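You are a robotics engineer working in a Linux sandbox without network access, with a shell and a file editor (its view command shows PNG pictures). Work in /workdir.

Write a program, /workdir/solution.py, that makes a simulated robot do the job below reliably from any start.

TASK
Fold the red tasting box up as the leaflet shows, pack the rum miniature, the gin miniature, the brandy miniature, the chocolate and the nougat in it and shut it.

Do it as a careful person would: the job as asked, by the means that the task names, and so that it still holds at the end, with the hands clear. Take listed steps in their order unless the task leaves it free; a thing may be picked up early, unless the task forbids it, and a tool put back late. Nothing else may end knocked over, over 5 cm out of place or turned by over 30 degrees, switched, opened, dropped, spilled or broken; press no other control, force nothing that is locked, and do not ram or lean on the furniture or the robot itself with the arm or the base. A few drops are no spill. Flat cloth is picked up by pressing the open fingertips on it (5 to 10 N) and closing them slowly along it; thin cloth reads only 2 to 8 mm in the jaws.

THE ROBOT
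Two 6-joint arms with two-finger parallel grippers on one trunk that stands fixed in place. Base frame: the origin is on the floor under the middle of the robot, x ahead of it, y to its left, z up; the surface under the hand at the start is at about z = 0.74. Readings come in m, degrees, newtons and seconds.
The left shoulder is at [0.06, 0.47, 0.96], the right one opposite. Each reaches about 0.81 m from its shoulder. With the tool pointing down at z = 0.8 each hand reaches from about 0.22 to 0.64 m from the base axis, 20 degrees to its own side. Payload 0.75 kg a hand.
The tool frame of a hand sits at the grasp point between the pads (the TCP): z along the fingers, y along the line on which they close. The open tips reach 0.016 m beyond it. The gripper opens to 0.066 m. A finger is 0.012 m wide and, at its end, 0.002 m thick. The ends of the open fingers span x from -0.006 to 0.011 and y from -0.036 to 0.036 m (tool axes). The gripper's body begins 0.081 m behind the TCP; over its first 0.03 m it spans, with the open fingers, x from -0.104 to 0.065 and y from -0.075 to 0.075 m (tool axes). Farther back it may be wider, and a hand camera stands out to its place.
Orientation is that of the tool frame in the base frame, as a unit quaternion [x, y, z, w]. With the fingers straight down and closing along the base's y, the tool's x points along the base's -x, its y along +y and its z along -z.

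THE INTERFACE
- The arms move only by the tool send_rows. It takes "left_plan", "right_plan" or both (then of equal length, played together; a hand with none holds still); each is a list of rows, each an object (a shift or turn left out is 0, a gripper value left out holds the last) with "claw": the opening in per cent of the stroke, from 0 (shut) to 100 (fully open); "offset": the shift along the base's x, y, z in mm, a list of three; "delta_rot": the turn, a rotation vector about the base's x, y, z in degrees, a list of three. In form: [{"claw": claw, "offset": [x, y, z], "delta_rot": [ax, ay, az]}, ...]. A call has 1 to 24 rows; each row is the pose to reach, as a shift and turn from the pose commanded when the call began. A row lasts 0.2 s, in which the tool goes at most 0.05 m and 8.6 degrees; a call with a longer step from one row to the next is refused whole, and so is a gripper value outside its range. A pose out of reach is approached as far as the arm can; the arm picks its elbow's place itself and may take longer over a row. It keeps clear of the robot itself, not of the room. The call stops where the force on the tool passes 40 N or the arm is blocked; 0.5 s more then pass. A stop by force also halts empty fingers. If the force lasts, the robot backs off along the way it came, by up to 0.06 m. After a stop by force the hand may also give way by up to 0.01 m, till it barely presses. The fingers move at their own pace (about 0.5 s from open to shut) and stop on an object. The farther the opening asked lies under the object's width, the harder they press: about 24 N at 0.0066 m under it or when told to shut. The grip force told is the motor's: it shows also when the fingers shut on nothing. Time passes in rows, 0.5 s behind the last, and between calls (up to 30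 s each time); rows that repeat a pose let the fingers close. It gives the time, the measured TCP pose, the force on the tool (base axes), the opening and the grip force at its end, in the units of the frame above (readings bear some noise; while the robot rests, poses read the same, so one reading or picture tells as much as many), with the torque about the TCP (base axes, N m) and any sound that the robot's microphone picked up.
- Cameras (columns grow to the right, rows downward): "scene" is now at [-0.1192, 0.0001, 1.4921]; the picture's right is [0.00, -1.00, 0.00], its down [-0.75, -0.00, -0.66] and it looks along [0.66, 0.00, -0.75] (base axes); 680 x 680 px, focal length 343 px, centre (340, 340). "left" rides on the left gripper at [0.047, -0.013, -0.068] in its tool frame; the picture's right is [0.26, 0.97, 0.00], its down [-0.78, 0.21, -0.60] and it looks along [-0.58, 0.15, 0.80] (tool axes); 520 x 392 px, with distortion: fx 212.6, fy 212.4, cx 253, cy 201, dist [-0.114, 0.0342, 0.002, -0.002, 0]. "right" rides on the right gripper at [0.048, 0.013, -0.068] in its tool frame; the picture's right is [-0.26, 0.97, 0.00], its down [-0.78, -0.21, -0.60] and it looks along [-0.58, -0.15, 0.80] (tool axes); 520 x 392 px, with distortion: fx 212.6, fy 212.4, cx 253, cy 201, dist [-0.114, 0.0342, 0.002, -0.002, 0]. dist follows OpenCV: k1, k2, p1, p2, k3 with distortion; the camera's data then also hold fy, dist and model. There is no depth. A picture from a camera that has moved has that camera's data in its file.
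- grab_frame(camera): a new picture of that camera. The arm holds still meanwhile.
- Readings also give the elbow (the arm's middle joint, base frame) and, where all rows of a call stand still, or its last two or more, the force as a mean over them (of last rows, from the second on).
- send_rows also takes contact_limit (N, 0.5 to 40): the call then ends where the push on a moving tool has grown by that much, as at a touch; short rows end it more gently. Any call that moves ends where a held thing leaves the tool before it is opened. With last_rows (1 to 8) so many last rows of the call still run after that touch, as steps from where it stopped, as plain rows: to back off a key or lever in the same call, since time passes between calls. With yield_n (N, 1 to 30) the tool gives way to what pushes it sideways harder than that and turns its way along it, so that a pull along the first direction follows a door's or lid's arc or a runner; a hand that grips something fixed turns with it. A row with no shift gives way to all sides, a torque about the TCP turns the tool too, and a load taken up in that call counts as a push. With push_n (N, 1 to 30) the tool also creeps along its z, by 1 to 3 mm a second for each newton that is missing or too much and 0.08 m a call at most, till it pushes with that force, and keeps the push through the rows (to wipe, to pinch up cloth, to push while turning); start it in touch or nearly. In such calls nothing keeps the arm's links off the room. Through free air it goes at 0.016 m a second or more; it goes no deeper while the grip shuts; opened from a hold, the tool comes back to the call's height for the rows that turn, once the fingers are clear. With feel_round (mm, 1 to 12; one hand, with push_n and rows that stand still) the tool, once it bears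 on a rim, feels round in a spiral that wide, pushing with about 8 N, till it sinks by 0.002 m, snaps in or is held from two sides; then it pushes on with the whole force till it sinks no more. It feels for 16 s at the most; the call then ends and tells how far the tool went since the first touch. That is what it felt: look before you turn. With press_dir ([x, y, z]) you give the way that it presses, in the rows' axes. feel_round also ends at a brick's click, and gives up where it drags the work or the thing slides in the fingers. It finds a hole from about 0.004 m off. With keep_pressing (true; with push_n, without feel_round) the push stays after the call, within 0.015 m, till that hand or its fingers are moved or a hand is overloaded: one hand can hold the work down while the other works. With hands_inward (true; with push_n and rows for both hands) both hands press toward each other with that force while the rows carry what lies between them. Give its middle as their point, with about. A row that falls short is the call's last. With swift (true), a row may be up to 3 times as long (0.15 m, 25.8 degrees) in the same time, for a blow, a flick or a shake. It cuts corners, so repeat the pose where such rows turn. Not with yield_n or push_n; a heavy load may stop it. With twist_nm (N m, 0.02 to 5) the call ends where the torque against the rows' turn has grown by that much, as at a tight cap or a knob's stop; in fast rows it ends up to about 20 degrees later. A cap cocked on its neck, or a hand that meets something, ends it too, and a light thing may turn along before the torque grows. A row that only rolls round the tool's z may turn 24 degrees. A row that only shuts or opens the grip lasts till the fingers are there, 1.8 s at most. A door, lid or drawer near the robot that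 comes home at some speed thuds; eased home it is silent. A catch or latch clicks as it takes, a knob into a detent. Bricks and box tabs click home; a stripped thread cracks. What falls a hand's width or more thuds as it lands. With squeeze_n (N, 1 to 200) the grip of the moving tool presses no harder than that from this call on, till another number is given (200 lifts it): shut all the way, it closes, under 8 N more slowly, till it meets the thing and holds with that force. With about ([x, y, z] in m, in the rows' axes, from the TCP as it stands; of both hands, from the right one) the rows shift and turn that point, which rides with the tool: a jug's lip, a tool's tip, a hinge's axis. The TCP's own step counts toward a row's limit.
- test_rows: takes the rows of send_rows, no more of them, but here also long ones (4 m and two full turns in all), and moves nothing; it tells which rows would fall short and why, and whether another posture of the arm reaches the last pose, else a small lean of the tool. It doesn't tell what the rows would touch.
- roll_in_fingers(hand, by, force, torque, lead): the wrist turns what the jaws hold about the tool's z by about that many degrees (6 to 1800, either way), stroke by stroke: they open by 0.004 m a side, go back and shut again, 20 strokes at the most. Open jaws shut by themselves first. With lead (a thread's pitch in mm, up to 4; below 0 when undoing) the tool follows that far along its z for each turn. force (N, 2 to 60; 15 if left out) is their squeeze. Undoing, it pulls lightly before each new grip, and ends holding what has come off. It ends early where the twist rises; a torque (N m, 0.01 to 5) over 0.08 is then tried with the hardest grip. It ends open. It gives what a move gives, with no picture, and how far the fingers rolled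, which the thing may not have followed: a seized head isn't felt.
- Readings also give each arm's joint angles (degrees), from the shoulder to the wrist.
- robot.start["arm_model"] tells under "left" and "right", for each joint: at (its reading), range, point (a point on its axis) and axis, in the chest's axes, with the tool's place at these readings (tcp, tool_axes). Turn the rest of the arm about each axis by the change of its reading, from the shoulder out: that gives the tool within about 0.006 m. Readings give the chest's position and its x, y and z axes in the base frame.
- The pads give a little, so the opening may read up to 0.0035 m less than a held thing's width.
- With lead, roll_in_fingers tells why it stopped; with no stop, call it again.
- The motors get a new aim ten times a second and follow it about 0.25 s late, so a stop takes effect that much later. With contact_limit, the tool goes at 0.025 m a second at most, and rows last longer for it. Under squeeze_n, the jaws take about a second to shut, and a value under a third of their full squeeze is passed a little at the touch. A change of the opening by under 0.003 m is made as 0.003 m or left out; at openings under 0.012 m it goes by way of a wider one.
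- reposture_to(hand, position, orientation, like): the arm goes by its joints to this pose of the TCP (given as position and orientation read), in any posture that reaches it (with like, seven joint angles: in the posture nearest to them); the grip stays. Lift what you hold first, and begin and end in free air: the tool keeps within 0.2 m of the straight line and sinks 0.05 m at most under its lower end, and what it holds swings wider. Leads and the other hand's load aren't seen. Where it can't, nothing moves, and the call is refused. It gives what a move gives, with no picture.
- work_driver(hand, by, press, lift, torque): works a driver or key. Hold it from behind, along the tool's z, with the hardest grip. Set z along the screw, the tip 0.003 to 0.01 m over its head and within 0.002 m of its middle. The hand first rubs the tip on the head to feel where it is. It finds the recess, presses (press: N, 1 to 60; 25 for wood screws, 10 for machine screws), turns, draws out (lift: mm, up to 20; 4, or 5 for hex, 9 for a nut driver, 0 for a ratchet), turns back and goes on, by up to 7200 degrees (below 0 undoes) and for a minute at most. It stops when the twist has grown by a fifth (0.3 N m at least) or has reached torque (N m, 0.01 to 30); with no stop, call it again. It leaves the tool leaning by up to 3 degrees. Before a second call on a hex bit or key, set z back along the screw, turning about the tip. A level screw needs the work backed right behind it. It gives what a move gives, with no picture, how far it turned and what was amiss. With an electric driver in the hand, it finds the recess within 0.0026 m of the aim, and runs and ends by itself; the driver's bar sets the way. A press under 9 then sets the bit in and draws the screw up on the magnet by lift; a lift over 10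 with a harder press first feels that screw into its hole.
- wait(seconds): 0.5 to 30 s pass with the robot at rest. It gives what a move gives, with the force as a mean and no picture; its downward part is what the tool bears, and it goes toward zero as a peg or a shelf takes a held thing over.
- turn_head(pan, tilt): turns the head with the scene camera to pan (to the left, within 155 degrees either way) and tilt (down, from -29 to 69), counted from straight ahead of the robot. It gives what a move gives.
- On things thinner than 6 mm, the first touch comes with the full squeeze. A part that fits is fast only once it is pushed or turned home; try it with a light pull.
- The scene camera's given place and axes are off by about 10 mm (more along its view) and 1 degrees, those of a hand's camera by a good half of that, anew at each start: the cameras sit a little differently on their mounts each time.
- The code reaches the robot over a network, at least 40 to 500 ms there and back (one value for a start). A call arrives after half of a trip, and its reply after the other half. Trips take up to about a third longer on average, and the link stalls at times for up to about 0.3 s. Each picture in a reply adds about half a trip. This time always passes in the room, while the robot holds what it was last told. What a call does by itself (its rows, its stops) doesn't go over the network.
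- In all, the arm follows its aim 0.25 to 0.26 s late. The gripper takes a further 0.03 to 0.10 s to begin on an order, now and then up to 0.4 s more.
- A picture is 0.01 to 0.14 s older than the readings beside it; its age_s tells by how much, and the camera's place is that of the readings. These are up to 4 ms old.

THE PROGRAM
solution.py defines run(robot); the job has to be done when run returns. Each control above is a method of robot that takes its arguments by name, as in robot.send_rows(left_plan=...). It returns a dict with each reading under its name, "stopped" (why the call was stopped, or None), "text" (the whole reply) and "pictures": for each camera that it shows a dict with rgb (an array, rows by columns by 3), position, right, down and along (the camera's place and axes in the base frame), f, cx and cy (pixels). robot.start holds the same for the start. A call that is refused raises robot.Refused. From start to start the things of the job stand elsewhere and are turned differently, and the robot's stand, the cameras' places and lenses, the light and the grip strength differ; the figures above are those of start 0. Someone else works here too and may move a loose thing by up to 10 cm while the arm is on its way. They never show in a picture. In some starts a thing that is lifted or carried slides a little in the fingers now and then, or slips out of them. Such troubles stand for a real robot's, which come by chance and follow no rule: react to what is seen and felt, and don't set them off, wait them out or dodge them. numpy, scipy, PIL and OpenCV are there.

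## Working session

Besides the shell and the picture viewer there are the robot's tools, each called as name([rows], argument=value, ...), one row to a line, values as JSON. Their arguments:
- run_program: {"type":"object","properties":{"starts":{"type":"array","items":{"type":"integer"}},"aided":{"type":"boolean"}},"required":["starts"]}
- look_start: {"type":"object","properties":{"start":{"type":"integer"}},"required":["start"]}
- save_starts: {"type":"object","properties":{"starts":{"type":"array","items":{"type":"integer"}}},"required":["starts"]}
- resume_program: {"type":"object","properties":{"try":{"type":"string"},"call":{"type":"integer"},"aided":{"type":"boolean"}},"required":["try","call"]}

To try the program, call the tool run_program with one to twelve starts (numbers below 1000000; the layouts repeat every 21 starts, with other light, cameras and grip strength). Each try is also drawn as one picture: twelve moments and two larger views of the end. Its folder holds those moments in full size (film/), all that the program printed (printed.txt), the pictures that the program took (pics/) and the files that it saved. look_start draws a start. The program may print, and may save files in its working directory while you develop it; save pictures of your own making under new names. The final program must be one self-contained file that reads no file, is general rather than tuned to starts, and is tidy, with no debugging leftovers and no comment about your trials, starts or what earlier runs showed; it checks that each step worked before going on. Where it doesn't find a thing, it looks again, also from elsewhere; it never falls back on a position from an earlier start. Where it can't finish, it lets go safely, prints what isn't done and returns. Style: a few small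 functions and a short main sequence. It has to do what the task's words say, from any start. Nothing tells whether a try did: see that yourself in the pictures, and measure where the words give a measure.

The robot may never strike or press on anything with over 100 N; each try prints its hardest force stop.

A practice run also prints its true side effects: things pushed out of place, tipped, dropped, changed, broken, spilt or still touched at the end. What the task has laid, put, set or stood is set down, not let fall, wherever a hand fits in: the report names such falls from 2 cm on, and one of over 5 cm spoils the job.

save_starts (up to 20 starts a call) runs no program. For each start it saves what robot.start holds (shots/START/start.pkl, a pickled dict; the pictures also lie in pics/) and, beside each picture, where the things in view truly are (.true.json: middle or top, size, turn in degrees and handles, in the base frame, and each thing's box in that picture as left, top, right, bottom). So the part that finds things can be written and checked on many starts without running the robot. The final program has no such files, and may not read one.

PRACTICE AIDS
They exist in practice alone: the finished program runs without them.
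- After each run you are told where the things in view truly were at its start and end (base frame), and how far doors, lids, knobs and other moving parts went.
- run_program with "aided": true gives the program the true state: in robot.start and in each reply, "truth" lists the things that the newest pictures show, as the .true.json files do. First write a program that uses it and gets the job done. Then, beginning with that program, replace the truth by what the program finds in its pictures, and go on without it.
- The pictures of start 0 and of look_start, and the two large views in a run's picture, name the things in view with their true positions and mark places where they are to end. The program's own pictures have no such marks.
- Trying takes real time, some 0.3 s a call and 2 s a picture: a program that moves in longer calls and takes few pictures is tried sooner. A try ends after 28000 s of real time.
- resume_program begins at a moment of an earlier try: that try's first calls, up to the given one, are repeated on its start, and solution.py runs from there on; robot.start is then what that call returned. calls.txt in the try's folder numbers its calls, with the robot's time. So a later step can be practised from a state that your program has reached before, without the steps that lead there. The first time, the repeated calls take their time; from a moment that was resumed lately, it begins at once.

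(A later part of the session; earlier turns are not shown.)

run_program(starts=[7,16,27,30,33,34,36,39], aided=true)

```text
start 7: the program ran to its end; ended at 2166 s after 1017 calls; force stops 2, the hardest at 40 N; side effects: none; picture: runs/084_start7/film.png
truly, at the start (base frame, m): red tasting box middle [0.452, -0.078, 0.741], turned 33.0 degrees; rum miniature middle [0.375, -0.397, 0.75], turned 150.0 degrees; red tasting box inside top [0.451, -0.077, 0.743], turned 33.0 degrees; gin miniature middle [0.593, -0.382, 0.75], turned -75.0 degrees; brandy miniature middle [0.502, -0.48, 0.75], turned -93.0 degrees; chocolate middle [0.421, 0.341, 0.749], turned 3.0 degrees; nougat middle [0.542, 0.3, 0.749], turned -89.0 degrees; red tasting box left front ear middle [0.403, -0.233, 0.741], turned to -0.0 degrees (shut 90.0, open 0.0); red tasting box left side middle [0.347, -0.147, 0.741], turned to 0.0 degrees (shut 90.0, open 0.0); red tasting box left lid wing middle [0.246, 0.025, 0.741], turned to 0.0 degrees (shut 90.0, open 0.0); red tasting box lid middle [0.344, 0.086, 0.741], turned to -0.0 degrees (shut 90.0, open 0.0); red tasting box left back ear middle [0.292, -0.064, 0.741], turned to 0.0 degrees (shut 90.0, open 0.0); red tasting box back wall middle [0.396, 0.006, 0.741], turned to -0.0 degrees (shut 90.0, open 0.0); red tasting box lid flap middle [0.294, 0.162, 0.741], turned to 0.0 degrees (shut 90.0, open 0.0); red tasting box front wall middle [0.507, -0.162, 0.741], turned to -0.0 degrees (shut 90.0, open 0.0); red tasting box wall top middle [0.522, -0.185, 0.741], turned to -0.0 degrees (shut 90.0, open 0.0)
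truly, at the end (base frame, m): red tasting box middle [0.396, 0.006, 0.741], turned 3.0 degrees; rum miniature middle [0.451, -0.006, 0.753], turned 2.0 degrees; red tasting box inside top [0.396, 0.008, 0.743], turned 3.0 degrees; gin miniature middle [0.341, -0.01, 0.753], turned 1.0 degrees; brandy miniature middle [0.396, -0.01, 0.753], turned 2.0 degrees; chocolate middle [0.438, 0.062, 0.752], turned 1.0 degrees; nougat middle [0.349, 0.057, 0.752], turned 4.0 degrees; red tasting box wall top middle [0.399, -0.067, 0.79], turned to 89.7 degrees (shut 90.0, open 0.0); red tasting box back wall middle [0.392, 0.083, 0.766], turned to 89.9 degrees (shut 90.0, open 0.0); red tasting box left back ear middle [0.318, 0.076, 0.766], turned to 89.6 degrees (shut 90.0, open 0.0); red tasting box front wall middle [0.4, -0.07, 0.766], turned to 89.4 degrees (shut 90.0, open 0.0); red tasting box inner wall middle [0.399, -0.063, 0.766], turned to 89.5 degrees (shut 90.0, open 0.0); red tasting box right back ear middle [0.467, 0.083, 0.766], turned to 89.6 degrees (shut 90.0, open 0.0)
truly, parts that move: red tasting box left front ear turns from 90 (shut) to 0 (open) degrees: -0 at the start, -4.2 to 150 on the way, 89.6 at the end; red tasting box left side turns from 90 (shut) to 0 (open) degrees: 0 at the start, 0 to 137.5 on the way, 89.5 at the end; red tasting box left lid wing turns from 90 (shut) to 0 (open) degrees: 0 at the start, -0.2 to 137.6 on the way, 87.8 at the end; red tasting box lid turns from 90 (shut) to 0 (open) degrees: -0 at the start, -1.6 to 92.8 on the way, 92.8 at the end; red tasting box left back ear turns from 90 (shut) to 0 (open) degrees: 0 at the start, -4.4 to 150.3 on the way, 89.6 at the end; red tasting box back wall turns from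 90 (shut) to 0 (open) degrees: -0 at the start, -2.6 to 90.5 on the way, 89.9 at the end; red tasting box lid flap turns from 90 (shut) to 0 (open) degrees: 0 at the start, 0 to 137.4 on the way, 87.3 at the end; red tasting box front wall turns from 90 (shut) to 0 (open) degrees: -0 at the start, -1.7 to 91.3 on the way, 89.4 at the end
weak(3);inject('swing_lid_over');inject('overbend')
DONE
0@0 1@35 2@99 3@231 4@298 5@607 6@744 7@770 8@952 fr89 ri90 in90 ba90 nbe90 fbe90 real 2057s (moves 1889 pics 107)

start 16: the program ran to its end; ended at 2242 s after 1103 calls; force stops 1, the hardest at 41 N; side effects: none; picture: runs/084_start16/film.png
truly, at the start (base frame, m): red tasting box middle [0.455, -0.156, 0.741], turned -16.0 degrees; rum miniature middle [0.277, -0.412, 0.75], turned -112.0 degrees; red tasting box inside top [0.455, -0.154, 0.743], turned -16.0 degrees; gin miniature middle [0.589, -0.465, 0.75], turned -39.0 degrees; brandy miniature middle [0.348, -0.518, 0.75], turned -102.0 degrees; chocolate middle [0.341, 0.352, 0.749], turned -146.0 degrees; nougat middle [0.338, 0.195, 0.749], turned -142.0 degrees; red tasting box left back ear middle [0.361, -0.025, 0.741], turned to 0.0 degrees (shut 90.0, open 0.0); red tasting box inner wall middle [0.413, -0.305, 0.741], turned to -0.0 degrees (shut 90.0, open 0.0); red tasting box left front ear middle [0.306, -0.22, 0.741], turned to -0.0 degrees (shut 90.0, open 0.0); red tasting box wall top middle [0.42, -0.279, 0.741], turned to -0.0 degrees (shut 90.0, open 0.0); red tasting box left lid wing middle [0.398, 0.067, 0.741], turned to 0.0 degrees (shut 90.0, open 0.0); red tasting box front wall middle [0.427, -0.253, 0.741], turned to -0.0 degrees (shut 90.0, open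 0.0); red tasting box left side middle [0.334, -0.122, 0.741], turned to 0.0 degrees (shut 90.0, open 0.0); red tasting box back wall middle [0.482, -0.059, 0.741], turned to -0.0 degrees (shut 90.0, open 0.0); red tasting box lid middle [0.508, 0.033, 0.741], turned to 0.0 degrees (shut 90.0, open 0.0)
truly, at the end (base frame, m): red tasting box middle [0.398, 0.007, 0.741], turned 1.0 degrees; rum miniature middle [0.452, -0.006, 0.753], turned 2.0 degrees; red tasting box inside top [0.397, 0.009, 0.743], turned 1.0 degrees; gin miniature middle [0.343, -0.007, 0.753], turned 0.0 degrees; brandy miniature middle [0.399, -0.006, 0.753], turned 1.0 degrees; chocolate middle [0.446, 0.062, 0.752], turned 0.0 degrees; nougat middle [0.35, 0.06, 0.752], turned -178.0 degrees; red tasting box left back ear middle [0.321, 0.079, 0.766], turned to 89.6 degrees (shut 90.0, open 0.0); red tasting box back wall middle [0.396, 0.084, 0.766], turned to 89.9 degrees (shut 90.0, open 0.0); red tasting box wall top middle [0.399, -0.066, 0.79], turned to 90.5 degrees (shut 90.0, open 0.0); red tasting box front wall middle [0.399, -0.07, 0.766], turned to 89.4 degrees (shut 90.0, open 0.0); red tasting box right back ear middle [0.471, 0.082, 0.766], turned to 89.6 degrees (shut 90.0, open 0.0); red tasting box inner wall middle [0.399, -0.062, 0.766], turned to 88.6 degrees (shut 90.0, open 0.0)
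truly, parts that move: red tasting box left back ear turns from 90 (shut) to 0 (open) degrees: 0 at the start, -4.1 to 149.9 on the way, 89.6 at the end; red tasting box inner wall turns from 90 (shut) to 0 (open) degrees: -0 at the start, -0 to 134.8 on the way, 88.6 at the end; red tasting box left front ear turns from 90 (shut) to 0 (open) degrees: -0 at the start, -3.9 to 152.3 on the way, 89.6 at the end; red tasting box wall top turns from 90 (shut) to 0 (open) degrees: -0 at the start, -0.9 to 91.8 on the way, 90.5 at the end; red tasting box left lid wing turns from 90 (shut) to 0 (open) degrees: 0 at the start, 0 to 137.5 on the way, 87.8 at the end; red tasting box front wall turns from 90 (shut) to 0 (open) degrees: -0 at the start, -2.1 to 94 on the way, 89.4 at the end; red tasting box left side turns from 90 (shut) to 0 (open) degrees: 0 at the start, 0 to 137.3 on the way, 89.5 at the end; red tasting box back wall turns from 90 (shut) to 0 (open) degrees: -0 at the start, -3.6 to 90.5 on the way, 89.9 at the end
inject('fold_ear');weak(1);inject('tuck_wings')
DONE
0@0 1@35 2@124 3@247 4@364 5@705 6@857 7@884 8@1032 fr89 ri90 in89 ba90 nbe90 fbe90 real 2214s (moves 2047 pics 104)

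start 27: the program ran to its end; ended at 1703 s after 766 calls; force stops 1, the hardest at 40 N; side effects: none; picture: runs/084_start27/film.png
truly, at the start (base frame, m): red tasting box middle [0.426, 0.088, 0.741], turned -173.0 degrees; rum miniature middle [0.426, -0.34, 0.75], turned 172.0 degrees; red tasting box inside top [0.426, 0.087, 0.743], turned -173.0 degrees; gin miniature middle [0.563, -0.296, 0.75], turned 135.0 degrees; brandy miniature middle [0.327, -0.238, 0.75], turned 126.0 degrees; chocolate middle [0.341, 0.385, 0.749], turned 107.0 degrees; nougat middle [0.463, 0.353, 0.749], turned -152.0 degrees; red tasting box front wall middle [0.414, 0.189, 0.741], turned to -0.0 degrees (shut 90.0, open 0.0); red tasting box wall top middle [0.411, 0.216, 0.741], turned to -0.0 degrees (shut 90.0, open 0.0); red tasting box inner wall middle [0.408, 0.243, 0.741], turned to 0.0 degrees (shut 90.0, open 0.0); red tasting box right lid wing middle [0.334, -0.123, 0.741], turned to 0.0 degrees (shut 90.0, open 0.0); red tasting box right front ear middle [0.289, 0.176, 0.741], turned to -0.0 degrees (shut 90.0, open 0.0); red tasting box left front ear middle [0.539, 0.205, 0.741], turned to -0.0 degrees (shut 90.0, open 0.0); red tasting box right back ear middle [0.313, -0.025, 0.741], turned to 0.0 degrees (shut 90.0, open 0.0); red tasting box right side middle [0.301, 0.074, 0.741], turned to 0.0 degrees (shut 90.0, open 0.0); red tasting box lid middle [0.448, -0.106, 0.741], turned to 0.0 degrees (shut 90.0, open 0.0)
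truly, at the end (base frame, m): red tasting box middle [0.528, 0.039, 0.742], turned 147.0 degrees; rum miniature middle [0.324, -0.45, 0.75], turned 179.0 degrees; red tasting box inside top [0.527, 0.038, 0.743], turned 147.0 degrees; gin miniature middle [0.406, -0.453, 0.75], turned 179.0 degrees; brandy miniature middle [0.494, -0.423, 0.75], turned 168.0 degrees; chocolate middle [0.315, 0.428, 0.749], turned 91.0 degrees; nougat middle [0.395, 0.432, 0.749], turned -90.0 degrees; red tasting box lid flap middle [0.374, -0.2, 0.751], turned to 30.3 degrees (shut 90.0, open 0.0); red tasting box lid middle [0.422, -0.126, 0.741], turned to 0.0 degrees (shut 90.0, open 0.0); red tasting box right lid wing middle [0.323, -0.066, 0.742], turned to 1.3 degrees (shut 90.0, open 0.0); red tasting box left lid wing middle [0.516, -0.191, 0.745], turned to 10.2 degrees (shut 90.0, open 0.0); red tasting box back wall middle [0.473, -0.046, 0.742], turned to -0.0 degrees (shut 90.0, open 0.0); red tasting box right back ear middle [0.418, 0.021, 0.772], turned to 87.3 degrees (shut 90.0, open 0.0); red tasting box left back ear middle [0.559, -0.07, 0.774], turned to 86.3 degrees (shut 90.0, open 0.0); red tasting box right side middle [0.437, 0.098, 0.765], turned to 73.1 degrees (shut 90.0, open 0.0); red tasting box left side middle [0.621, -0.021, 0.764], turned to 68.5 degrees (shut 90.0, open 0.0)
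truly, parts that move: red tasting box front wall turns from 90 (shut) to 0 (open) degrees: -0 at the start, -1.5 to 92.3 on the way, 27.9 at the end; red tasting box wall top turns from 90 (shut) to 0 (open) degrees: -0 at the start, -1 to 86 on the way, 47.8 at the end; red tasting box inner wall turns from 90 (shut) to 0 (open) degrees: 0 at the start, 0 to 131.1 on the way, 52.4 at the end; red tasting box right lid wing turns from 90 (shut) to 0 (open) degrees: 0 at the start, 0 to 2.2 on the way, 1.3 at the end; red tasting box right front ear turns from 90 (shut) to 0 (open) degrees: -0 at the start, -3.6 to 149.9 on the way, 73.1 at the end; red tasting box left front ear turns from 90 (shut) to 0 (open) degrees: -0 at the start, -7.5 to 148.7 on the way, 73.4 at the end; red tasting box right back ear turns from 90 (shut) to 0 (open) degrees: 0 at the start, -3.7 to 150 on the way, 87.3 at the end; red tasting box right side turns from 90 (shut) to 0 (open) degrees: 0 at the start, 0 to 137 on the way, 73.1 at the end
weak(3);inject('swing_lid_over');inject('overbend')
FAILED roll the front wall over 766 the box won't slide to its place
0@0 1@35 2@119 3@227 4@294 fl30 ns73 nbe87 nw1 fs68 fbe86 fw10 real 1675s (moves 1552 pics 84)

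start 30: the program ran to its end; ended at 2172 s after 1248 calls; force stops 20, the hardest at 56 N; side effects: tasting box lid is still touched; picture: runs/084_start30/film.png
truly, at the start (base frame, m): red tasting box middle [0.33, -0.185, 0.741], turned 17.0 degrees; rum miniature middle [0.291, -0.429, 0.75], turned 5.0 degrees; red tasting box inside top [0.33, -0.183, 0.743], turned 17.0 degrees; gin miniature middle [0.514, -0.401, 0.75], turned -101.0 degrees; brandy miniature middle [0.279, -0.581, 0.75], turned -58.0 degrees; chocolate middle [0.246, 0.242, 0.749], turned 32.0 degrees; nougat middle [0.466, 0.258, 0.749], turned 96.0 degrees; red tasting box lid middle [0.274, 0.003, 0.741], turned to -0.0 degrees (shut 90.0, open 0.0); red tasting box back wall middle [0.301, -0.088, 0.741], turned to -0.0 degrees (shut 90.0, open 0.0); red tasting box lid flap middle [0.248, 0.091, 0.741], turned to 0.0 degrees (shut 90.0, open 0.0); red tasting box right lid wing middle [0.384, 0.039, 0.741], turned to 0.0 degrees (shut 90.0, open 0.0); red tasting box left lid wing middle [0.163, -0.027, 0.741], turned to 0.0 degrees (shut 90.0, open 0.0); red tasting box right back ear middle [0.422, -0.053, 0.741], turned to 0.0 degrees (shut 90.0, open 0.0); red tasting box left back ear middle [0.181, -0.125, 0.741], turned to 0.0 degrees (shut 90.0, open 0.0); red tasting box right side middle [0.451, -0.149, 0.741], turned to 0.0 degrees (shut 90.0, open 0.0); red tasting box left side middle [0.21, -0.221, 0.741], turned to 0.0 degrees (shut 90.0, open 0.0)
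truly, at the end (base frame, m): red tasting box middle [0.404, -0.013, 0.741], turned 13.0 degrees; rum miniature middle [0.461, -0.014, 0.753], turned 13.0 degrees; red tasting box inside top [0.403, -0.011, 0.743], turned 13.0 degrees; gin miniature middle [0.351, -0.04, 0.753], turned 13.0 degrees; brandy miniature middle [0.406, -0.027, 0.753], turned 14.0 degrees; chocolate middle [0.438, 0.047, 0.752], turned 13.0 degrees; nougat middle [0.346, 0.026, 0.752], turned -167.0 degrees; red tasting box lid flap middle [0.409, -0.036, 0.889], turned to 81.0 degrees (shut 90.0, open 0.0); red tasting box left lid wing middle [0.302, -0.013, 0.835], turned to 84.4 degrees (shut 90.0, open 0.0); red tasting box lid middle [0.395, 0.025, 0.844], turned to 49.3 degrees (shut 90.0, open 0.0); red tasting box left side middle [0.305, -0.036, 0.766], turned to 89.9 degrees (shut 90.0, open 0.0); red tasting box left back ear middle [0.314, 0.042, 0.766], turned to 89.0 degrees (shut 90.0, open 0.0); red tasting box wall top middle [0.42, -0.084, 0.789], turned to 90.9 degrees (shut 90.0, open 0.0); red tasting box back wall middle [0.385, 0.066, 0.765], turned to 80.4 degrees (shut 90.0, open 0.0); red tasting box inner wall middle [0.419, -0.081, 0.766], turned to 88.2 degrees (shut 90.0, open 0.0); red tasting box right lid wing middle [0.495, 0.032, 0.835], turned to 84.2 degrees (shut 90.0, open 0.0)
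truly, parts that move: red tasting box lid turns from 90 (shut) to 0 (open) degrees: -0 at the start, -1.7 to 64.9 on the way, 49.3 at the end; red tasting box back wall turns from 90 (shut) to 0 (open) degrees: -0 at the start, -3.5 to 90.5 on the way, 80.4 at the end; red tasting box lid flap turns from 90 (shut) to 0 (open) degrees: 0 at the start, 0 to 136.8 on the way, 81 at the end; red tasting box right lid wing turns from 90 (shut) to 0 (open) degrees: 0 at the start, 0 to 140.2 on the way, 84.2 at the end; red tasting box left lid wing turns from 90 (shut) to 0 (open) degrees: 0 at the start, 0 to 137.2 on the way, 84.4 at the end; red tasting box right back ear turns from 90 (shut) to 0 (open) degrees: 0 at the start, -7.9 to 149.6 on the way, 88.9 at the end; red tasting box left back ear turns from 90 (shut) to 0 (open) degrees: 0 at the start, -6.8 to 149.7 on the way, 89 at the end; red tasting box right side turns from 90 (shut) to 0 (open) degrees: 0 at the start, 0 to 139.7 on the way, 89.9 at the end
inject('roll_over');inject('pack_item',3);inject('hand_lid_over')
FAILED shut the box 1248 the box is out of sight
0@0 1@35 2@173 3@330 4@401 5@668 6@821 7@846 8@1071 ri91 in88 ba80 li49 fl81 ns90 nbe89 nw84 fw84 real 2095s (moves 1904 pics 111)

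start 33: the program ran to its end; ended at 93 s after 43 calls; force stops 0; side effects: none; picture: runs/084_start33/film.png
truly, at the start (base frame, m): red tasting box middle [0.37, 0.004, 0.741], turned -13.0 degrees; rum miniature middle [0.236, -0.177, 0.75], turned 20.0 degrees; red tasting box inside top [0.371, 0.006, 0.743], turned -13.0 degrees; gin miniature middle [0.453, -0.271, 0.75], turned -128.0 degrees; brandy miniature middle [0.309, -0.329, 0.75], turned 50.0 degrees; chocolate middle [0.486, 0.378, 0.749], turned -20.0 degrees; nougat middle [0.544, 0.483, 0.749], turned 127.0 degrees; red tasting box left back ear middle [0.272, 0.131, 0.741], turned to 0.0 degrees (shut 90.0, open 0.0); red tasting box back wall middle [0.394, 0.102, 0.741], turned to -0.0 degrees (shut 90.0, open 0.0); red tasting box left lid wing middle [0.305, 0.225, 0.741], turned to 0.0 degrees (shut 90.0, open 0.0); red tasting box lid middle [0.416, 0.195, 0.741], turned to 0.0 degrees (shut 90.0, open 0.0); red tasting box wall top middle [0.34, -0.12, 0.741], turned to -0.0 degrees (shut 90.0, open 0.0); red tasting box inner wall middle [0.334, -0.146, 0.741], turned to -0.0 degrees (shut 90.0, open 0.0); red tasting box front wall middle [0.347, -0.094, 0.741], turned to -0.0 degrees (shut 90.0, open 0.0); red tasting box left side middle [0.248, 0.034, 0.741], turned to 0.0 degrees (shut 90.0, open 0.0); red tasting box left front ear middle [0.224, -0.066, 0.741], turned to -0.0 degrees (shut 90.0, open 0.0)
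truly, at the end (base frame, m): red tasting box middle [0.37, 0.004, 0.741], turned -13.0 degrees; rum miniature middle [0.236, -0.177, 0.75], turned 20.0 degrees; red tasting box inside top [0.371, 0.006, 0.743], turned -13.0 degrees; gin miniature middle [0.453, -0.271, 0.75], turned -128.0 degrees; brandy miniature middle [0.309, -0.329, 0.75], turned 50.0 degrees; chocolate middle [0.486, 0.378, 0.749], turned -20.0 degrees; nougat middle [0.544, 0.483, 0.749], turned 127.0 degrees; red tasting box lid flap middle [0.437, 0.284, 0.741], turned to 0.0 degrees (shut 90.0, open 0.0); red tasting box left lid wing middle [0.305, 0.225, 0.741], turned to 0.0 degrees (shut 90.0, open 0.0); red tasting box lid middle [0.416, 0.195, 0.741], turned to 0.0 degrees (shut 90.0, open 0.0); red tasting box inner wall middle [0.334, -0.146, 0.741], turned to -0.0 degrees (shut 90.0, open 0.0); red tasting box wall top middle [0.34, -0.12, 0.741], turned to -0.0 degrees (shut 90.0, open 0.0); red tasting box left back ear middle [0.272, 0.131, 0.741], turned to 0.0 degrees (shut 90.0, open 0.0); red tasting box right front ear middle [0.468, -0.125, 0.741], turned to -0.0 degrees (shut 90.0, open 0.0); red tasting box front wall middle [0.347, -0.094, 0.741], turned to -0.0 degrees (shut 90.0, open 0.0); red tasting box right lid wing middle [0.529, 0.171, 0.741], turned to 0.0 degrees (shut 90.0, open 0.0)
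truly, parts that move: red tasting box left back ear turns from 90 (shut) to 0 (open) degrees: 0 at the start, 0 to 0 on the way, 0 at the end; red tasting box back wall turns from 90 (shut) to 0 (open) degrees: -0 at the start, -0 to -0 on the way, -0 at the end; red tasting box left lid wing turns from 90 (shut) to 0 (open) degrees: 0 at the start, 0 to 0 on the way, 0 at the end; red tasting box lid turns from 90 (shut) to 0 (open) degrees: 0 at the start, 0 to 0 on the way, 0 at the end; red tasting box wall top turns from 90 (shut) to 0 (open) degrees: -0 at the start, -0 to -0 on the way, -0 at the end; red tasting box inner wall turns from 90 (shut) to 0 (open) degrees: -0 at the start, -0 to -0 on the way, -0 at the end; red tasting box front wall turns from 90 (shut) to 0 (open) degrees: -0 at the start, -0 to -0 on the way, -0 at the end; red tasting box left side turns from 90 (shut) to 0 (open) degrees: 0 at the start, 0 to 0 on the way, 0 at the end
weak(3);inject('swing_lid_over');inject('overbend')
FAILED look the blank over 43 the left hand's views of the blank don't agree
0@0  real 63s (moves 46 pics 12)

start 34: the program ran to its end; ended at 2313 s after 1081 calls; force stops 1, the hardest at 40 N; side effects: none; picture: runs/084_start34/film.png
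truly, at the start (base frame, m): red tasting box middle [0.316, -0.079, 0.741], turned -2.0 degrees; rum miniature middle [0.243, -0.39, 0.75], turned -27.0 degrees; red tasting box inside top [0.316, -0.077, 0.743], turned -2.0 degrees; gin miniature middle [0.549, -0.313, 0.75], turned 102.0 degrees; brandy miniature middle [0.4, -0.473, 0.75], turned 94.0 degrees; chocolate middle [0.368, 0.368, 0.749], turned -67.0 degrees; nougat middle [0.507, 0.199, 0.749], turned 90.0 degrees; red tasting box inner wall middle [0.31, -0.233, 0.741], turned to -0.0 degrees (shut 90.0, open 0.0); red tasting box back wall middle [0.32, 0.022, 0.741], turned to -0.0 degrees (shut 90.0, open 0.0); red tasting box wall top middle [0.311, -0.207, 0.741], turned to -0.0 degrees (shut 90.0, open 0.0); red tasting box lid middle [0.324, 0.118, 0.741], turned to 0.0 degrees (shut 90.0, open 0.0); red tasting box right front ear middle [0.437, -0.186, 0.741], turned to -0.0 degrees (shut 90.0, open 0.0); red tasting box front wall middle [0.312, -0.179, 0.741], turned to -0.0 degrees (shut 90.0, open 0.0); red tasting box right lid wing middle [0.44, 0.116, 0.741], turned to 0.0 degrees (shut 90.0, open 0.0); red tasting box right back ear middle [0.446, 0.016, 0.741], turned to 0.0 degrees (shut 90.0, open 0.0); red tasting box lid flap middle [0.328, 0.209, 0.741], turned to 0.0 degrees (shut 90.0, open 0.0)
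truly, at the end (base frame, m): red tasting box middle [0.381, 0.006, 0.741], turned 2.0 degrees; rum miniature middle [0.436, -0.006, 0.753], turned 4.0 degrees; red tasting box inside top [0.38, 0.008, 0.743], turned 2.0 degrees; gin miniature middle [0.328, -0.009, 0.753], turned 0.0 degrees; brandy miniature middle [0.383, -0.009, 0.753], turned 2.0 degrees; chocolate middle [0.426, 0.061, 0.752], turned -180.0 degrees; nougat middle [0.333, 0.058, 0.752], turned 3.0 degrees; red tasting box wall top middle [0.383, -0.067, 0.789], turned to 91.8 degrees (shut 90.0, open 0.0); red tasting box back wall middle [0.378, 0.082, 0.766], turned to 90.3 degrees (shut 90.0, open 0.0); red tasting box left back ear middle [0.303, 0.077, 0.766], turned to 89.8 degrees (shut 90.0, open 0.0); red tasting box front wall middle [0.383, -0.071, 0.766], turned to 89.4 degrees (shut 90.0, open 0.0); red tasting box inner wall middle [0.383, -0.064, 0.766], turned to 87.4 degrees (shut 90.0, open 0.0); red tasting box right back ear middle [0.453, 0.082, 0.766], turned to 89.8 degrees (shut 90.0, open 0.0)
truly, parts that move: red tasting box inner wall turns from 90 (shut) to 0 (open) degrees: -0 at the start, -0 to 134.3 on the way, 87.4 at the end; red tasting box back wall turns from 90 (shut) to 0 (open) degrees: -0 at the start, -2.8 to 90.5 on the way, 90.3 at the end; red tasting box wall top turns from 90 (shut) to 0 (open) degrees: -0 at the start, -1 to 92 on the way, 91.8 at the end; red tasting box lid turns from 90 (shut) to 0 (open) degrees: 0 at the start, -1.9 to 92.4 on the way, 92.4 at the end; red tasting box right front ear turns from 90 (shut) to 0 (open) degrees: -0 at the start, -5 to 149.8 on the way, 89.6 at the end; red tasting box front wall turns from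 90 (shut) to 0 (open) degrees: -0 at the start, -1.2 to 92.8 on the way, 89.4 at the end; red tasting box right lid wing turns from 90 (shut) to 0 (open) degrees: 0 at the start, 0 to 139.1 on the way, 87.8 at the end; red tasting box right back ear turns from 90 (shut) to 0 (open) degrees: 0 at the start, -5.2 to 150.3 on the way, 89.8 at the end
weak(3);inject('swing_lid_over');inject('overbend')
DONE
0@0 1@35 2@104 3@241 4@310 5@651 6@816 7@841 8@1016 fr89 ri92 in87 ba90 nbe90 fbe90 real 2238s (moves 2058 pics 115)

start 36: the program ran to its end; ended at 1712 s after 732 calls; force stops 2, the hardest at 44 N; side effects: tasting box on the floor; picture: runs/084_start36/film.png
truly, at the start (base frame, m): red tasting box middle [0.449, 0.041, 0.741], turned -20.0 degrees; rum miniature middle [0.347, -0.238, 0.75], turned 92.0 degrees; red tasting box inside top [0.45, 0.043, 0.743], turned -20.0 degrees; gin miniature middle [0.349, -0.383, 0.75], turned 147.0 degrees; brandy miniature middle [0.579, -0.392, 0.75], turned 169.0 degrees; chocolate middle [0.357, 0.44, 0.749], turned 67.0 degrees; nougat middle [0.58, 0.437, 0.749], turned -112.0 degrees; red tasting box left back ear middle [0.365, 0.178, 0.741], turned to 0.0 degrees (shut 90.0, open 0.0); red tasting box left lid wing middle [0.409, 0.268, 0.741], turned to 0.0 degrees (shut 90.0, open 0.0); red tasting box left side middle [0.331, 0.084, 0.741], turned to 0.0 degrees (shut 90.0, open 0.0); red tasting box back wall middle [0.483, 0.136, 0.741], turned to -0.0 degrees (shut 90.0, open 0.0); red tasting box inner wall middle [0.396, -0.105, 0.741], turned to -0.0 degrees (shut 90.0, open 0.0); red tasting box lid middle [0.516, 0.226, 0.741], turned to 0.0 degrees (shut 90.0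, open 0.0); red tasting box wall top middle [0.405, -0.08, 0.741], turned to -0.0 degrees (shut 90.0, open 0.0); red tasting box front wall middle [0.415, -0.054, 0.741], turned to -0.0 degrees (shut 90.0, open 0.0); red tasting box left front ear middle [0.296, -0.013, 0.741], turned to -0.0 degrees (shut 90.0, open 0.0)
truly, at the end (base frame, m): red tasting box middle [0.394, 0.28, 0.002], turned 11.0 degrees; rum miniature middle [0.514, -0.426, 0.75], turned 0.0 degrees; gin miniature middle [0.332, -0.421, 0.75], turned 180.0 degrees; brandy miniature middle [0.434, -0.426, 0.75], turned 0.0 degrees; chocolate middle [0.354, 0.457, 0.749], turned 55.0 degrees; nougat middle [0.58, 0.437, 0.749], turned -112.0 degrees
truly, parts that move: red tasting box left back ear turns from 90 (shut) to 0 (open) degrees: 0 at the start, -3.5 to 150 on the way, 86.5 at the end; red tasting box left lid wing turns from 90 (shut) to 0 (open) degrees: 0 at the start, 0 to 0.9 on the way, 0.7 at the end; red tasting box left side turns from 90 (shut) to 0 (open) degrees: 0 at the start, 0 to 136.9 on the way, 72.9 at the end; red tasting box back wall turns from 90 (shut) to 0 (open) degrees: -0 at the start, -3.2 to 1 on the way, -1.5 at the end; red tasting box inner wall turns from 90 (shut) to 0 (open) degrees: -0 at the start, -6.3 to 132.4 on the way, 31 at the end; red tasting box lid turns from 90 (shut) to 0 (open) degrees: 0 at the start, -3.1 to 2.5 on the way, -3.1 at the end; red tasting box wall top turns from 90 (shut) to 0 (open) degrees: -0 at the start, -1.6 to 59.6 on the way, 14.5 at the end; red tasting box front wall turns from 90 (shut) to 0 (open) degrees: -0 at the start, -1.5 to 96.8 on the way, 43.7 at the end
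inject('fold_ear');weak(1);inject('tuck_wings')
FAILED roll the front wall over 732 the box is out of sight
0@0 1@35 2@84 3@205 4@317  real 1700s (moves 1573 pics 91)

start 39: the program ran to its end; ended at 1586 s after 782 calls; force stops 1, the hardest at 40 N; side effects: none; picture: runs/084_start39/film.png
truly, at the start (base frame, m): red tasting box middle [0.47, -0.046, 0.741], turned -169.0 degrees; rum miniature middle [0.347, -0.45, 0.75], turned -178.0 degrees; red tasting box inside top [0.471, -0.048, 0.743], turned -169.0 degrees; gin miniature middle [0.565, -0.428, 0.75], turned -156.0 degrees; brandy miniature middle [0.432, -0.408, 0.75], turned -180.0 degrees; chocolate middle [0.582, 0.268, 0.749], turned 130.0 degrees; nougat middle [0.414, 0.263, 0.749], turned -73.0 degrees; red tasting box right lid wing middle [0.397, -0.264, 0.741], turned to 0.0 degrees (shut 90.0, open 0.0); red tasting box lid middle [0.509, -0.238, 0.741], turned to 0.0 degrees (shut 90.0, open 0.0); red tasting box right back ear middle [0.367, -0.169, 0.741], turned to 0.0 degrees (shut 90.0, open 0.0); red tasting box lid flap middle [0.527, -0.328, 0.741], turned to 0.0 degrees (shut 90.0, open 0.0); red tasting box right front ear middle [0.327, 0.029, 0.741], turned to -0.0 degrees (shut 90.0, open 0.0); red tasting box inner wall middle [0.439, 0.106, 0.741], turned to 0.0 degrees (shut 90.0, open 0.0); red tasting box back wall middle [0.49, -0.145, 0.741], turned to -0.0 degrees (shut 90.0, open 0.0); red tasting box wall top middle [0.445, 0.08, 0.741], turned to -0.0 degrees (shut 90.0, open 0.0); red tasting box front wall middle [0.45, 0.053, 0.741], turned to -0.0 degrees (shut 90.0, open 0.0)
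truly, at the end (base frame, m): red tasting box middle [0.367, -0.043, 0.742], turned -178.0 degrees; rum miniature middle [0.324, -0.523, 0.75], turned 170.0 degrees; red tasting box inside top [0.367, -0.045, 0.743], turned -178.0 degrees; gin miniature middle [0.565, -0.428, 0.75], turned -156.0 degrees; brandy miniature middle [0.425, -0.487, 0.75], turned -158.0 degrees; chocolate middle [0.338, 0.415, 0.749], turned 90.0 degrees; nougat middle [0.408, 0.416, 0.749], turned -91.0 degrees; red tasting box right front ear middle [0.287, 0.031, 0.77], turned to 82.1 degrees (shut 90.0, open 0.0); red tasting box lid middle [0.375, -0.24, 0.741], turned to 0.0 degrees (shut 90.0, open 0.0); red tasting box right side middle [0.262, -0.048, 0.765], turned to 81.0 degrees (shut 90.0, open 0.0); red tasting box lid flap middle [0.378, -0.331, 0.742], turned to 0.6 degrees (shut 90.0, open 0.0); red tasting box front wall middle [0.363, 0.054, 0.753], turned to 29.2 degrees (shut 90.0, open 0.0); red tasting box inner wall middle [0.362, 0.077, 0.795], turned to 23.8 degrees (shut 90.0, open 0.0); red tasting box wall top middle [0.362, 0.076, 0.768], turned to 38.4 degrees (shut 90.0, open 0.0); red tasting box right back ear middle [0.291, -0.121, 0.769], turned to 86.6 degrees (shut 90.0, open 0.0); red tasting box left lid wing middle [0.49, -0.238, 0.742], turned to 0.1 degrees (shut 90.0, open 0.0)
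truly, parts that move: red tasting box right lid wing turns from 90 (shut) to 0 (open) degrees: 0 at the start, 0 to 0.1 on the way, 0 at the end; red tasting box lid turns from 90 (shut) to 0 (open) degrees: 0 at the start, -1.6 to 3.2 on the way, 0 at the end; red tasting box right back ear turns from 90 (shut) to 0 (open) degrees: 0 at the start, -2.9 to 150.1 on the way, 86.6 at the end; red tasting box lid flap turns from 90 (shut) to 0 (open) degrees: 0 at the start, -0.1 to 1 on the way, 0.6 at the end; red tasting box right front ear turns from 90 (shut) to 0 (open) degrees: -0 at the start, -2.8 to 149.3 on the way, 82.1 at the end; red tasting box inner wall turns from 90 (shut) to 0 (open) degrees: 0 at the start, -12.6 to 134.2 on the way, 23.8 at the end; red tasting box back wall turns from 90 (shut) to 0 (open) degrees: -0 at the start, -3.8 to 0.7 on the way, -0 at the end; red tasting box wall top turns from 90 (shut) to 0 (open) degrees: -0 at the start, -0.9 to 93.3 on the way, 38.4 at the end
inject('fold_ear');weak(1);inject('tuck_wings')
FAILED roll the front wall over 782 the box won't slide to its place
0@0 1@35 2@99 3@213 4@330 fr29 ri38 in24 fl1 ns81 nfe82 nbe87 real 1585s (moves 1465 pics 76)
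```

```bash
cd /workdir && ls && wc -l src/*.py && python3 sm.py 084 | head -150
```

```text
__pycache__
cal.pkl
crops.py
dev.py
dry.py
dry2.py
ed.py
err19.pkl
ffit.py
fold.py
items.py
j1.py
j2.py
j3.py
j4.py
kin.py
lay.py
lg.py
lib.py
m1.py
mk
old
outl.py
pic_at.py
pics
probe1.py
probe2.py
q.py
recal.py
resight.py
rig.py
runs
sheet.py
shots
slips.py
sm.py
solution.py
src
st.py
st2.py
start0
t1.py
t2.py
t3.py
t4
t5
tfit.py
tmpl.py
tr
v
vis.py
x1.py
x2.py
x3.py
x4.py
x5.py
x6.py
x7.py
x8.py
x9.py
  215 src/a_base.py
  254 src/b_see.py
  328 src/c_rig.py
  338 src/d_fold.py
  130 src/dev.py
  362 src/e_pack.py
 1627 total
## 084_start16 inject('fold_ear');weak(1);inject('tuck_wings') DONE 0@0 1@35 2@124 3@247 4@364 5@705 6@857 7@884 8@1032 fr89 ri90 in89 ba90 nbe90 fbe90 real 2214s (moves 2047 pics 104)
[0] [1] t u t u t u t u [2] b p p O b p p p b O [3] b e !272:g:INJECTED after fold_ear [4] p p O rf ro L !438:g:INJECTED no press b rf ro L !562:work:(right hand):  41 N  b !634:go:(left hand): the arm was blocked (hand on the ot !641:fold_front:the inner wall's tabs won't click into their slo rf ro L <688 click, click> [5] p p p p O p p O b p p O [6] b [7] t u t u t u t u t u [8] sw tw !1052:g:INJECTED after tuck_wings sw tw tf
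## 084_start27 3);inject('swing_lid_over');inject('overbend') FAILED roll the front wall over 766 the box won't slide to its place 0@0 1@35 2@119 3@227 4@294 fl30 ns73 nbe87 nw1 fs68 fbe86 fw10 real 1675s (moves 1552 pics 84)
[0] [1] t u t u t u t u t u [2] b p p O !163:g:INJECTED after overbend b p p p O [3] b e [4] p p O rf ro L !368:g:INJECTED no press !378:g:INJECTED no press !388:g:INJECTED no press b !406:go:(right hand): the arm was blocked (hand on the o ro L !446:work:(left hand):  40 N  !512:fold_front:the inner wall's tabs won't click into their slo b b b OOR546(r) rf ro L !614:motor_angles:the left arm is too short b rf ro L !694:go:(right hand): the arm was blocked (hand on somet b b b !766:bring:the box won't slide to its place
## 084_start30 em',3);inject('hand_lid_over') FAILED shut the box 1248 the box is out of sight 0@0 1@35 2@173 3@330 4@401 5@668 6@821 7@846 8@1071 ri91 in88 ba80 li49 fl81 ns90 nbe89 nw84 fw84 real 2095s (moves 1904 pics 111)
[0] [1] t !50:go:(right hand):  41 N  !64:go:(right hand):  46 N  u t !98:work:(right hand):  40 N  !99:work:(right hand): the force on the tool changed by a u !118:work:(right hand):  56 N  t u t u t u [2] b p !191:work:(right hand):  49 N  p !203:work:(right hand):  40 N  p !216:work:(right hand):  46 N  p p b O b p p O [3] b e [4] p !410:work:(right hand):  48 N  p !423:work:(right hand):  48 N  p !434:work:(right hand):  45 N  p !446:work:(right hand):  45 N  p !455:work:(right hand):  49 N  p !464:work:(right hand):  47 N  p !476:work:(right hand):  47 N  p !485:work:(right hand):  48 N  p !494:work:(right hand):  45 N  b p !513:work:(right hand):  47 N  p !522:work:(right hand):  47 N  p !531:work:(right hand):  49 N  !536:fold_up:the inner won't stay up p p O rf ro !615:g:INJECTED after roll_over L <652 click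, click> [5] p p p b O p p O b p p O [6] b [7] t u !880:work:(right hand):  40 N  t u t u t u !1008:g:INJECTED after pack_item t u t u [8] sw tw OOR1096(l) !1104:settle:the left hand doesn't get to its place sw tw OOR1137(l) !1145:settle:the left hand doesn't get to its place sw tw OOR1176(l) !1184:settle:the left hand doesn't get to its place !1191:follow:the box is out of sight sw tw OOR1233(l) !1241:settle:the left hand doesn't get to its place !1248:follow:the box is out of sight
## 084_start33 weak(3);inject('swing_lid_over');inject('overbend') FAILED look the blank over 43 the left hand's views of the blank don't agree 0@0  real 63s (moves 46 pics 12)
[0] !19:calibrate:the left hand's views of the blank don't agree !43:calibrate:the left hand's views of the blank don't agree
## 084_start34 weak(3);inject('swing_lid_over');inject('overbend') DONE 0@0 1@35 2@104 3@241 4@310 5@651 6@816 7@841 8@1016 fr89 ri92 in87 ba90 nbe90 fbe90 real 2238s (moves 2058 pics 115)
[0] [1] t u t u t u t u [2] b p p O !151:g:INJECTED after overbend b p p p p b O [3] b e [4] p p O b OOR359(l) rf !364:go:(left hand): the arm was blocked (hand on the ot ro L !404:g:INJECTED no press !414:g:INJECTED no press !424:g:INJECTED no press b !442:go:(left hand): the arm was blocked (hand on the ot !449:fold_front:the inner wall's tabs won't click into their slo ro L !487:work:(right hand):  40 N  b b b b OOR580(l) rf !585:go:(right hand): the arm was blocked ro L <632 click, click> [5] p p p p b O p p O b p p O [6] b [7] t u t u t u t u t u [8] sw !1027:g:INJECTED after swing_lid_over tw tf
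## 084_start36 inject('fold_ear');weak(1);inject('tuck_wings') FAILED roll the front wall over 732 the box is out of sight 0@0 1@35 2@84 3@205 4@317  real 1700s (moves 1573 pics 91)
[0] [1] t u t u t u [2] b p p O b p p p b O [3] b e !228:g:INJECTED after fold_ear [4] p p O rf ro L !394:g:INJECTED no press b OOR475(l) rf ro L !513:work:(right hand):  44 N  OOR569(l) L b b OOR608(l) rf ro L OOR699(l) L !719:fold_front:the inner wall's tabs won't click into their slo b !730:bring:(left hand):  40 N  <731 thud> !732:follow:the box is out of sight
## 084_start39 inject('fold_ear');weak(1);inject('tuck_wings') FAILED roll the front wall over 782 the box won't slide to its place 0@0 1@35 2@99 3@213 4@330 fr29 ri38 in24 fl1 ns81 nfe82 nbe87 real 1585s (moves 1465 pics 76)
[0] [1] t !48:check_held:the brandy miniature isn't in the fingers u t u t u [2] b p p O b p p p O [3] b e !239:g:INJECTED after fold_ear [4] p p O rf ro L !407:g:INJECTED no press b rf ro L !594:work:(left hand):  40 N  b b OOR623(r) rf ro L OOR686(r) L OOR710(r) L !728:fold_front:the inner wall's tabs won't click into their slo b b b b b b !782:bring:the box won't slide to its place
## 084_start7 weak(3);inject('swing_lid_over');inject('overbend') DONE 0@0 1@35 2@99 3@231 4@298 5@607 6@744 7@770 8@952 fr89 ri90 in90 ba90 nbe90 fbe90 real 2057s (moves 1889 pics 107)
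[0] [1] t u t u t u t u [2] b p p p b O !171:g:INJECTED after overbend b b p p O [3] b e [4] p p O rf ro L !372:g:INJECTED no press !382:g:INJECTED no press !392:g:INJECTED no press b rf ro L !452:work:(right hand):  40 N  OOR503(r) !510:settle:the right hand doesn't get to its place L b b OOR534(l) rf !539:go:(right hand):  40 N  !546:fold_front:the inner wall's tabs won't click into their slo ro L <593 click, click> [5] p p p O p p O b p p O [6] b [7] t u t u t u t u !895:check_held:the chocolate isn't in the fingers t u t u [8] sw !963:g:INJECTED after swing_lid_over tw tf
```

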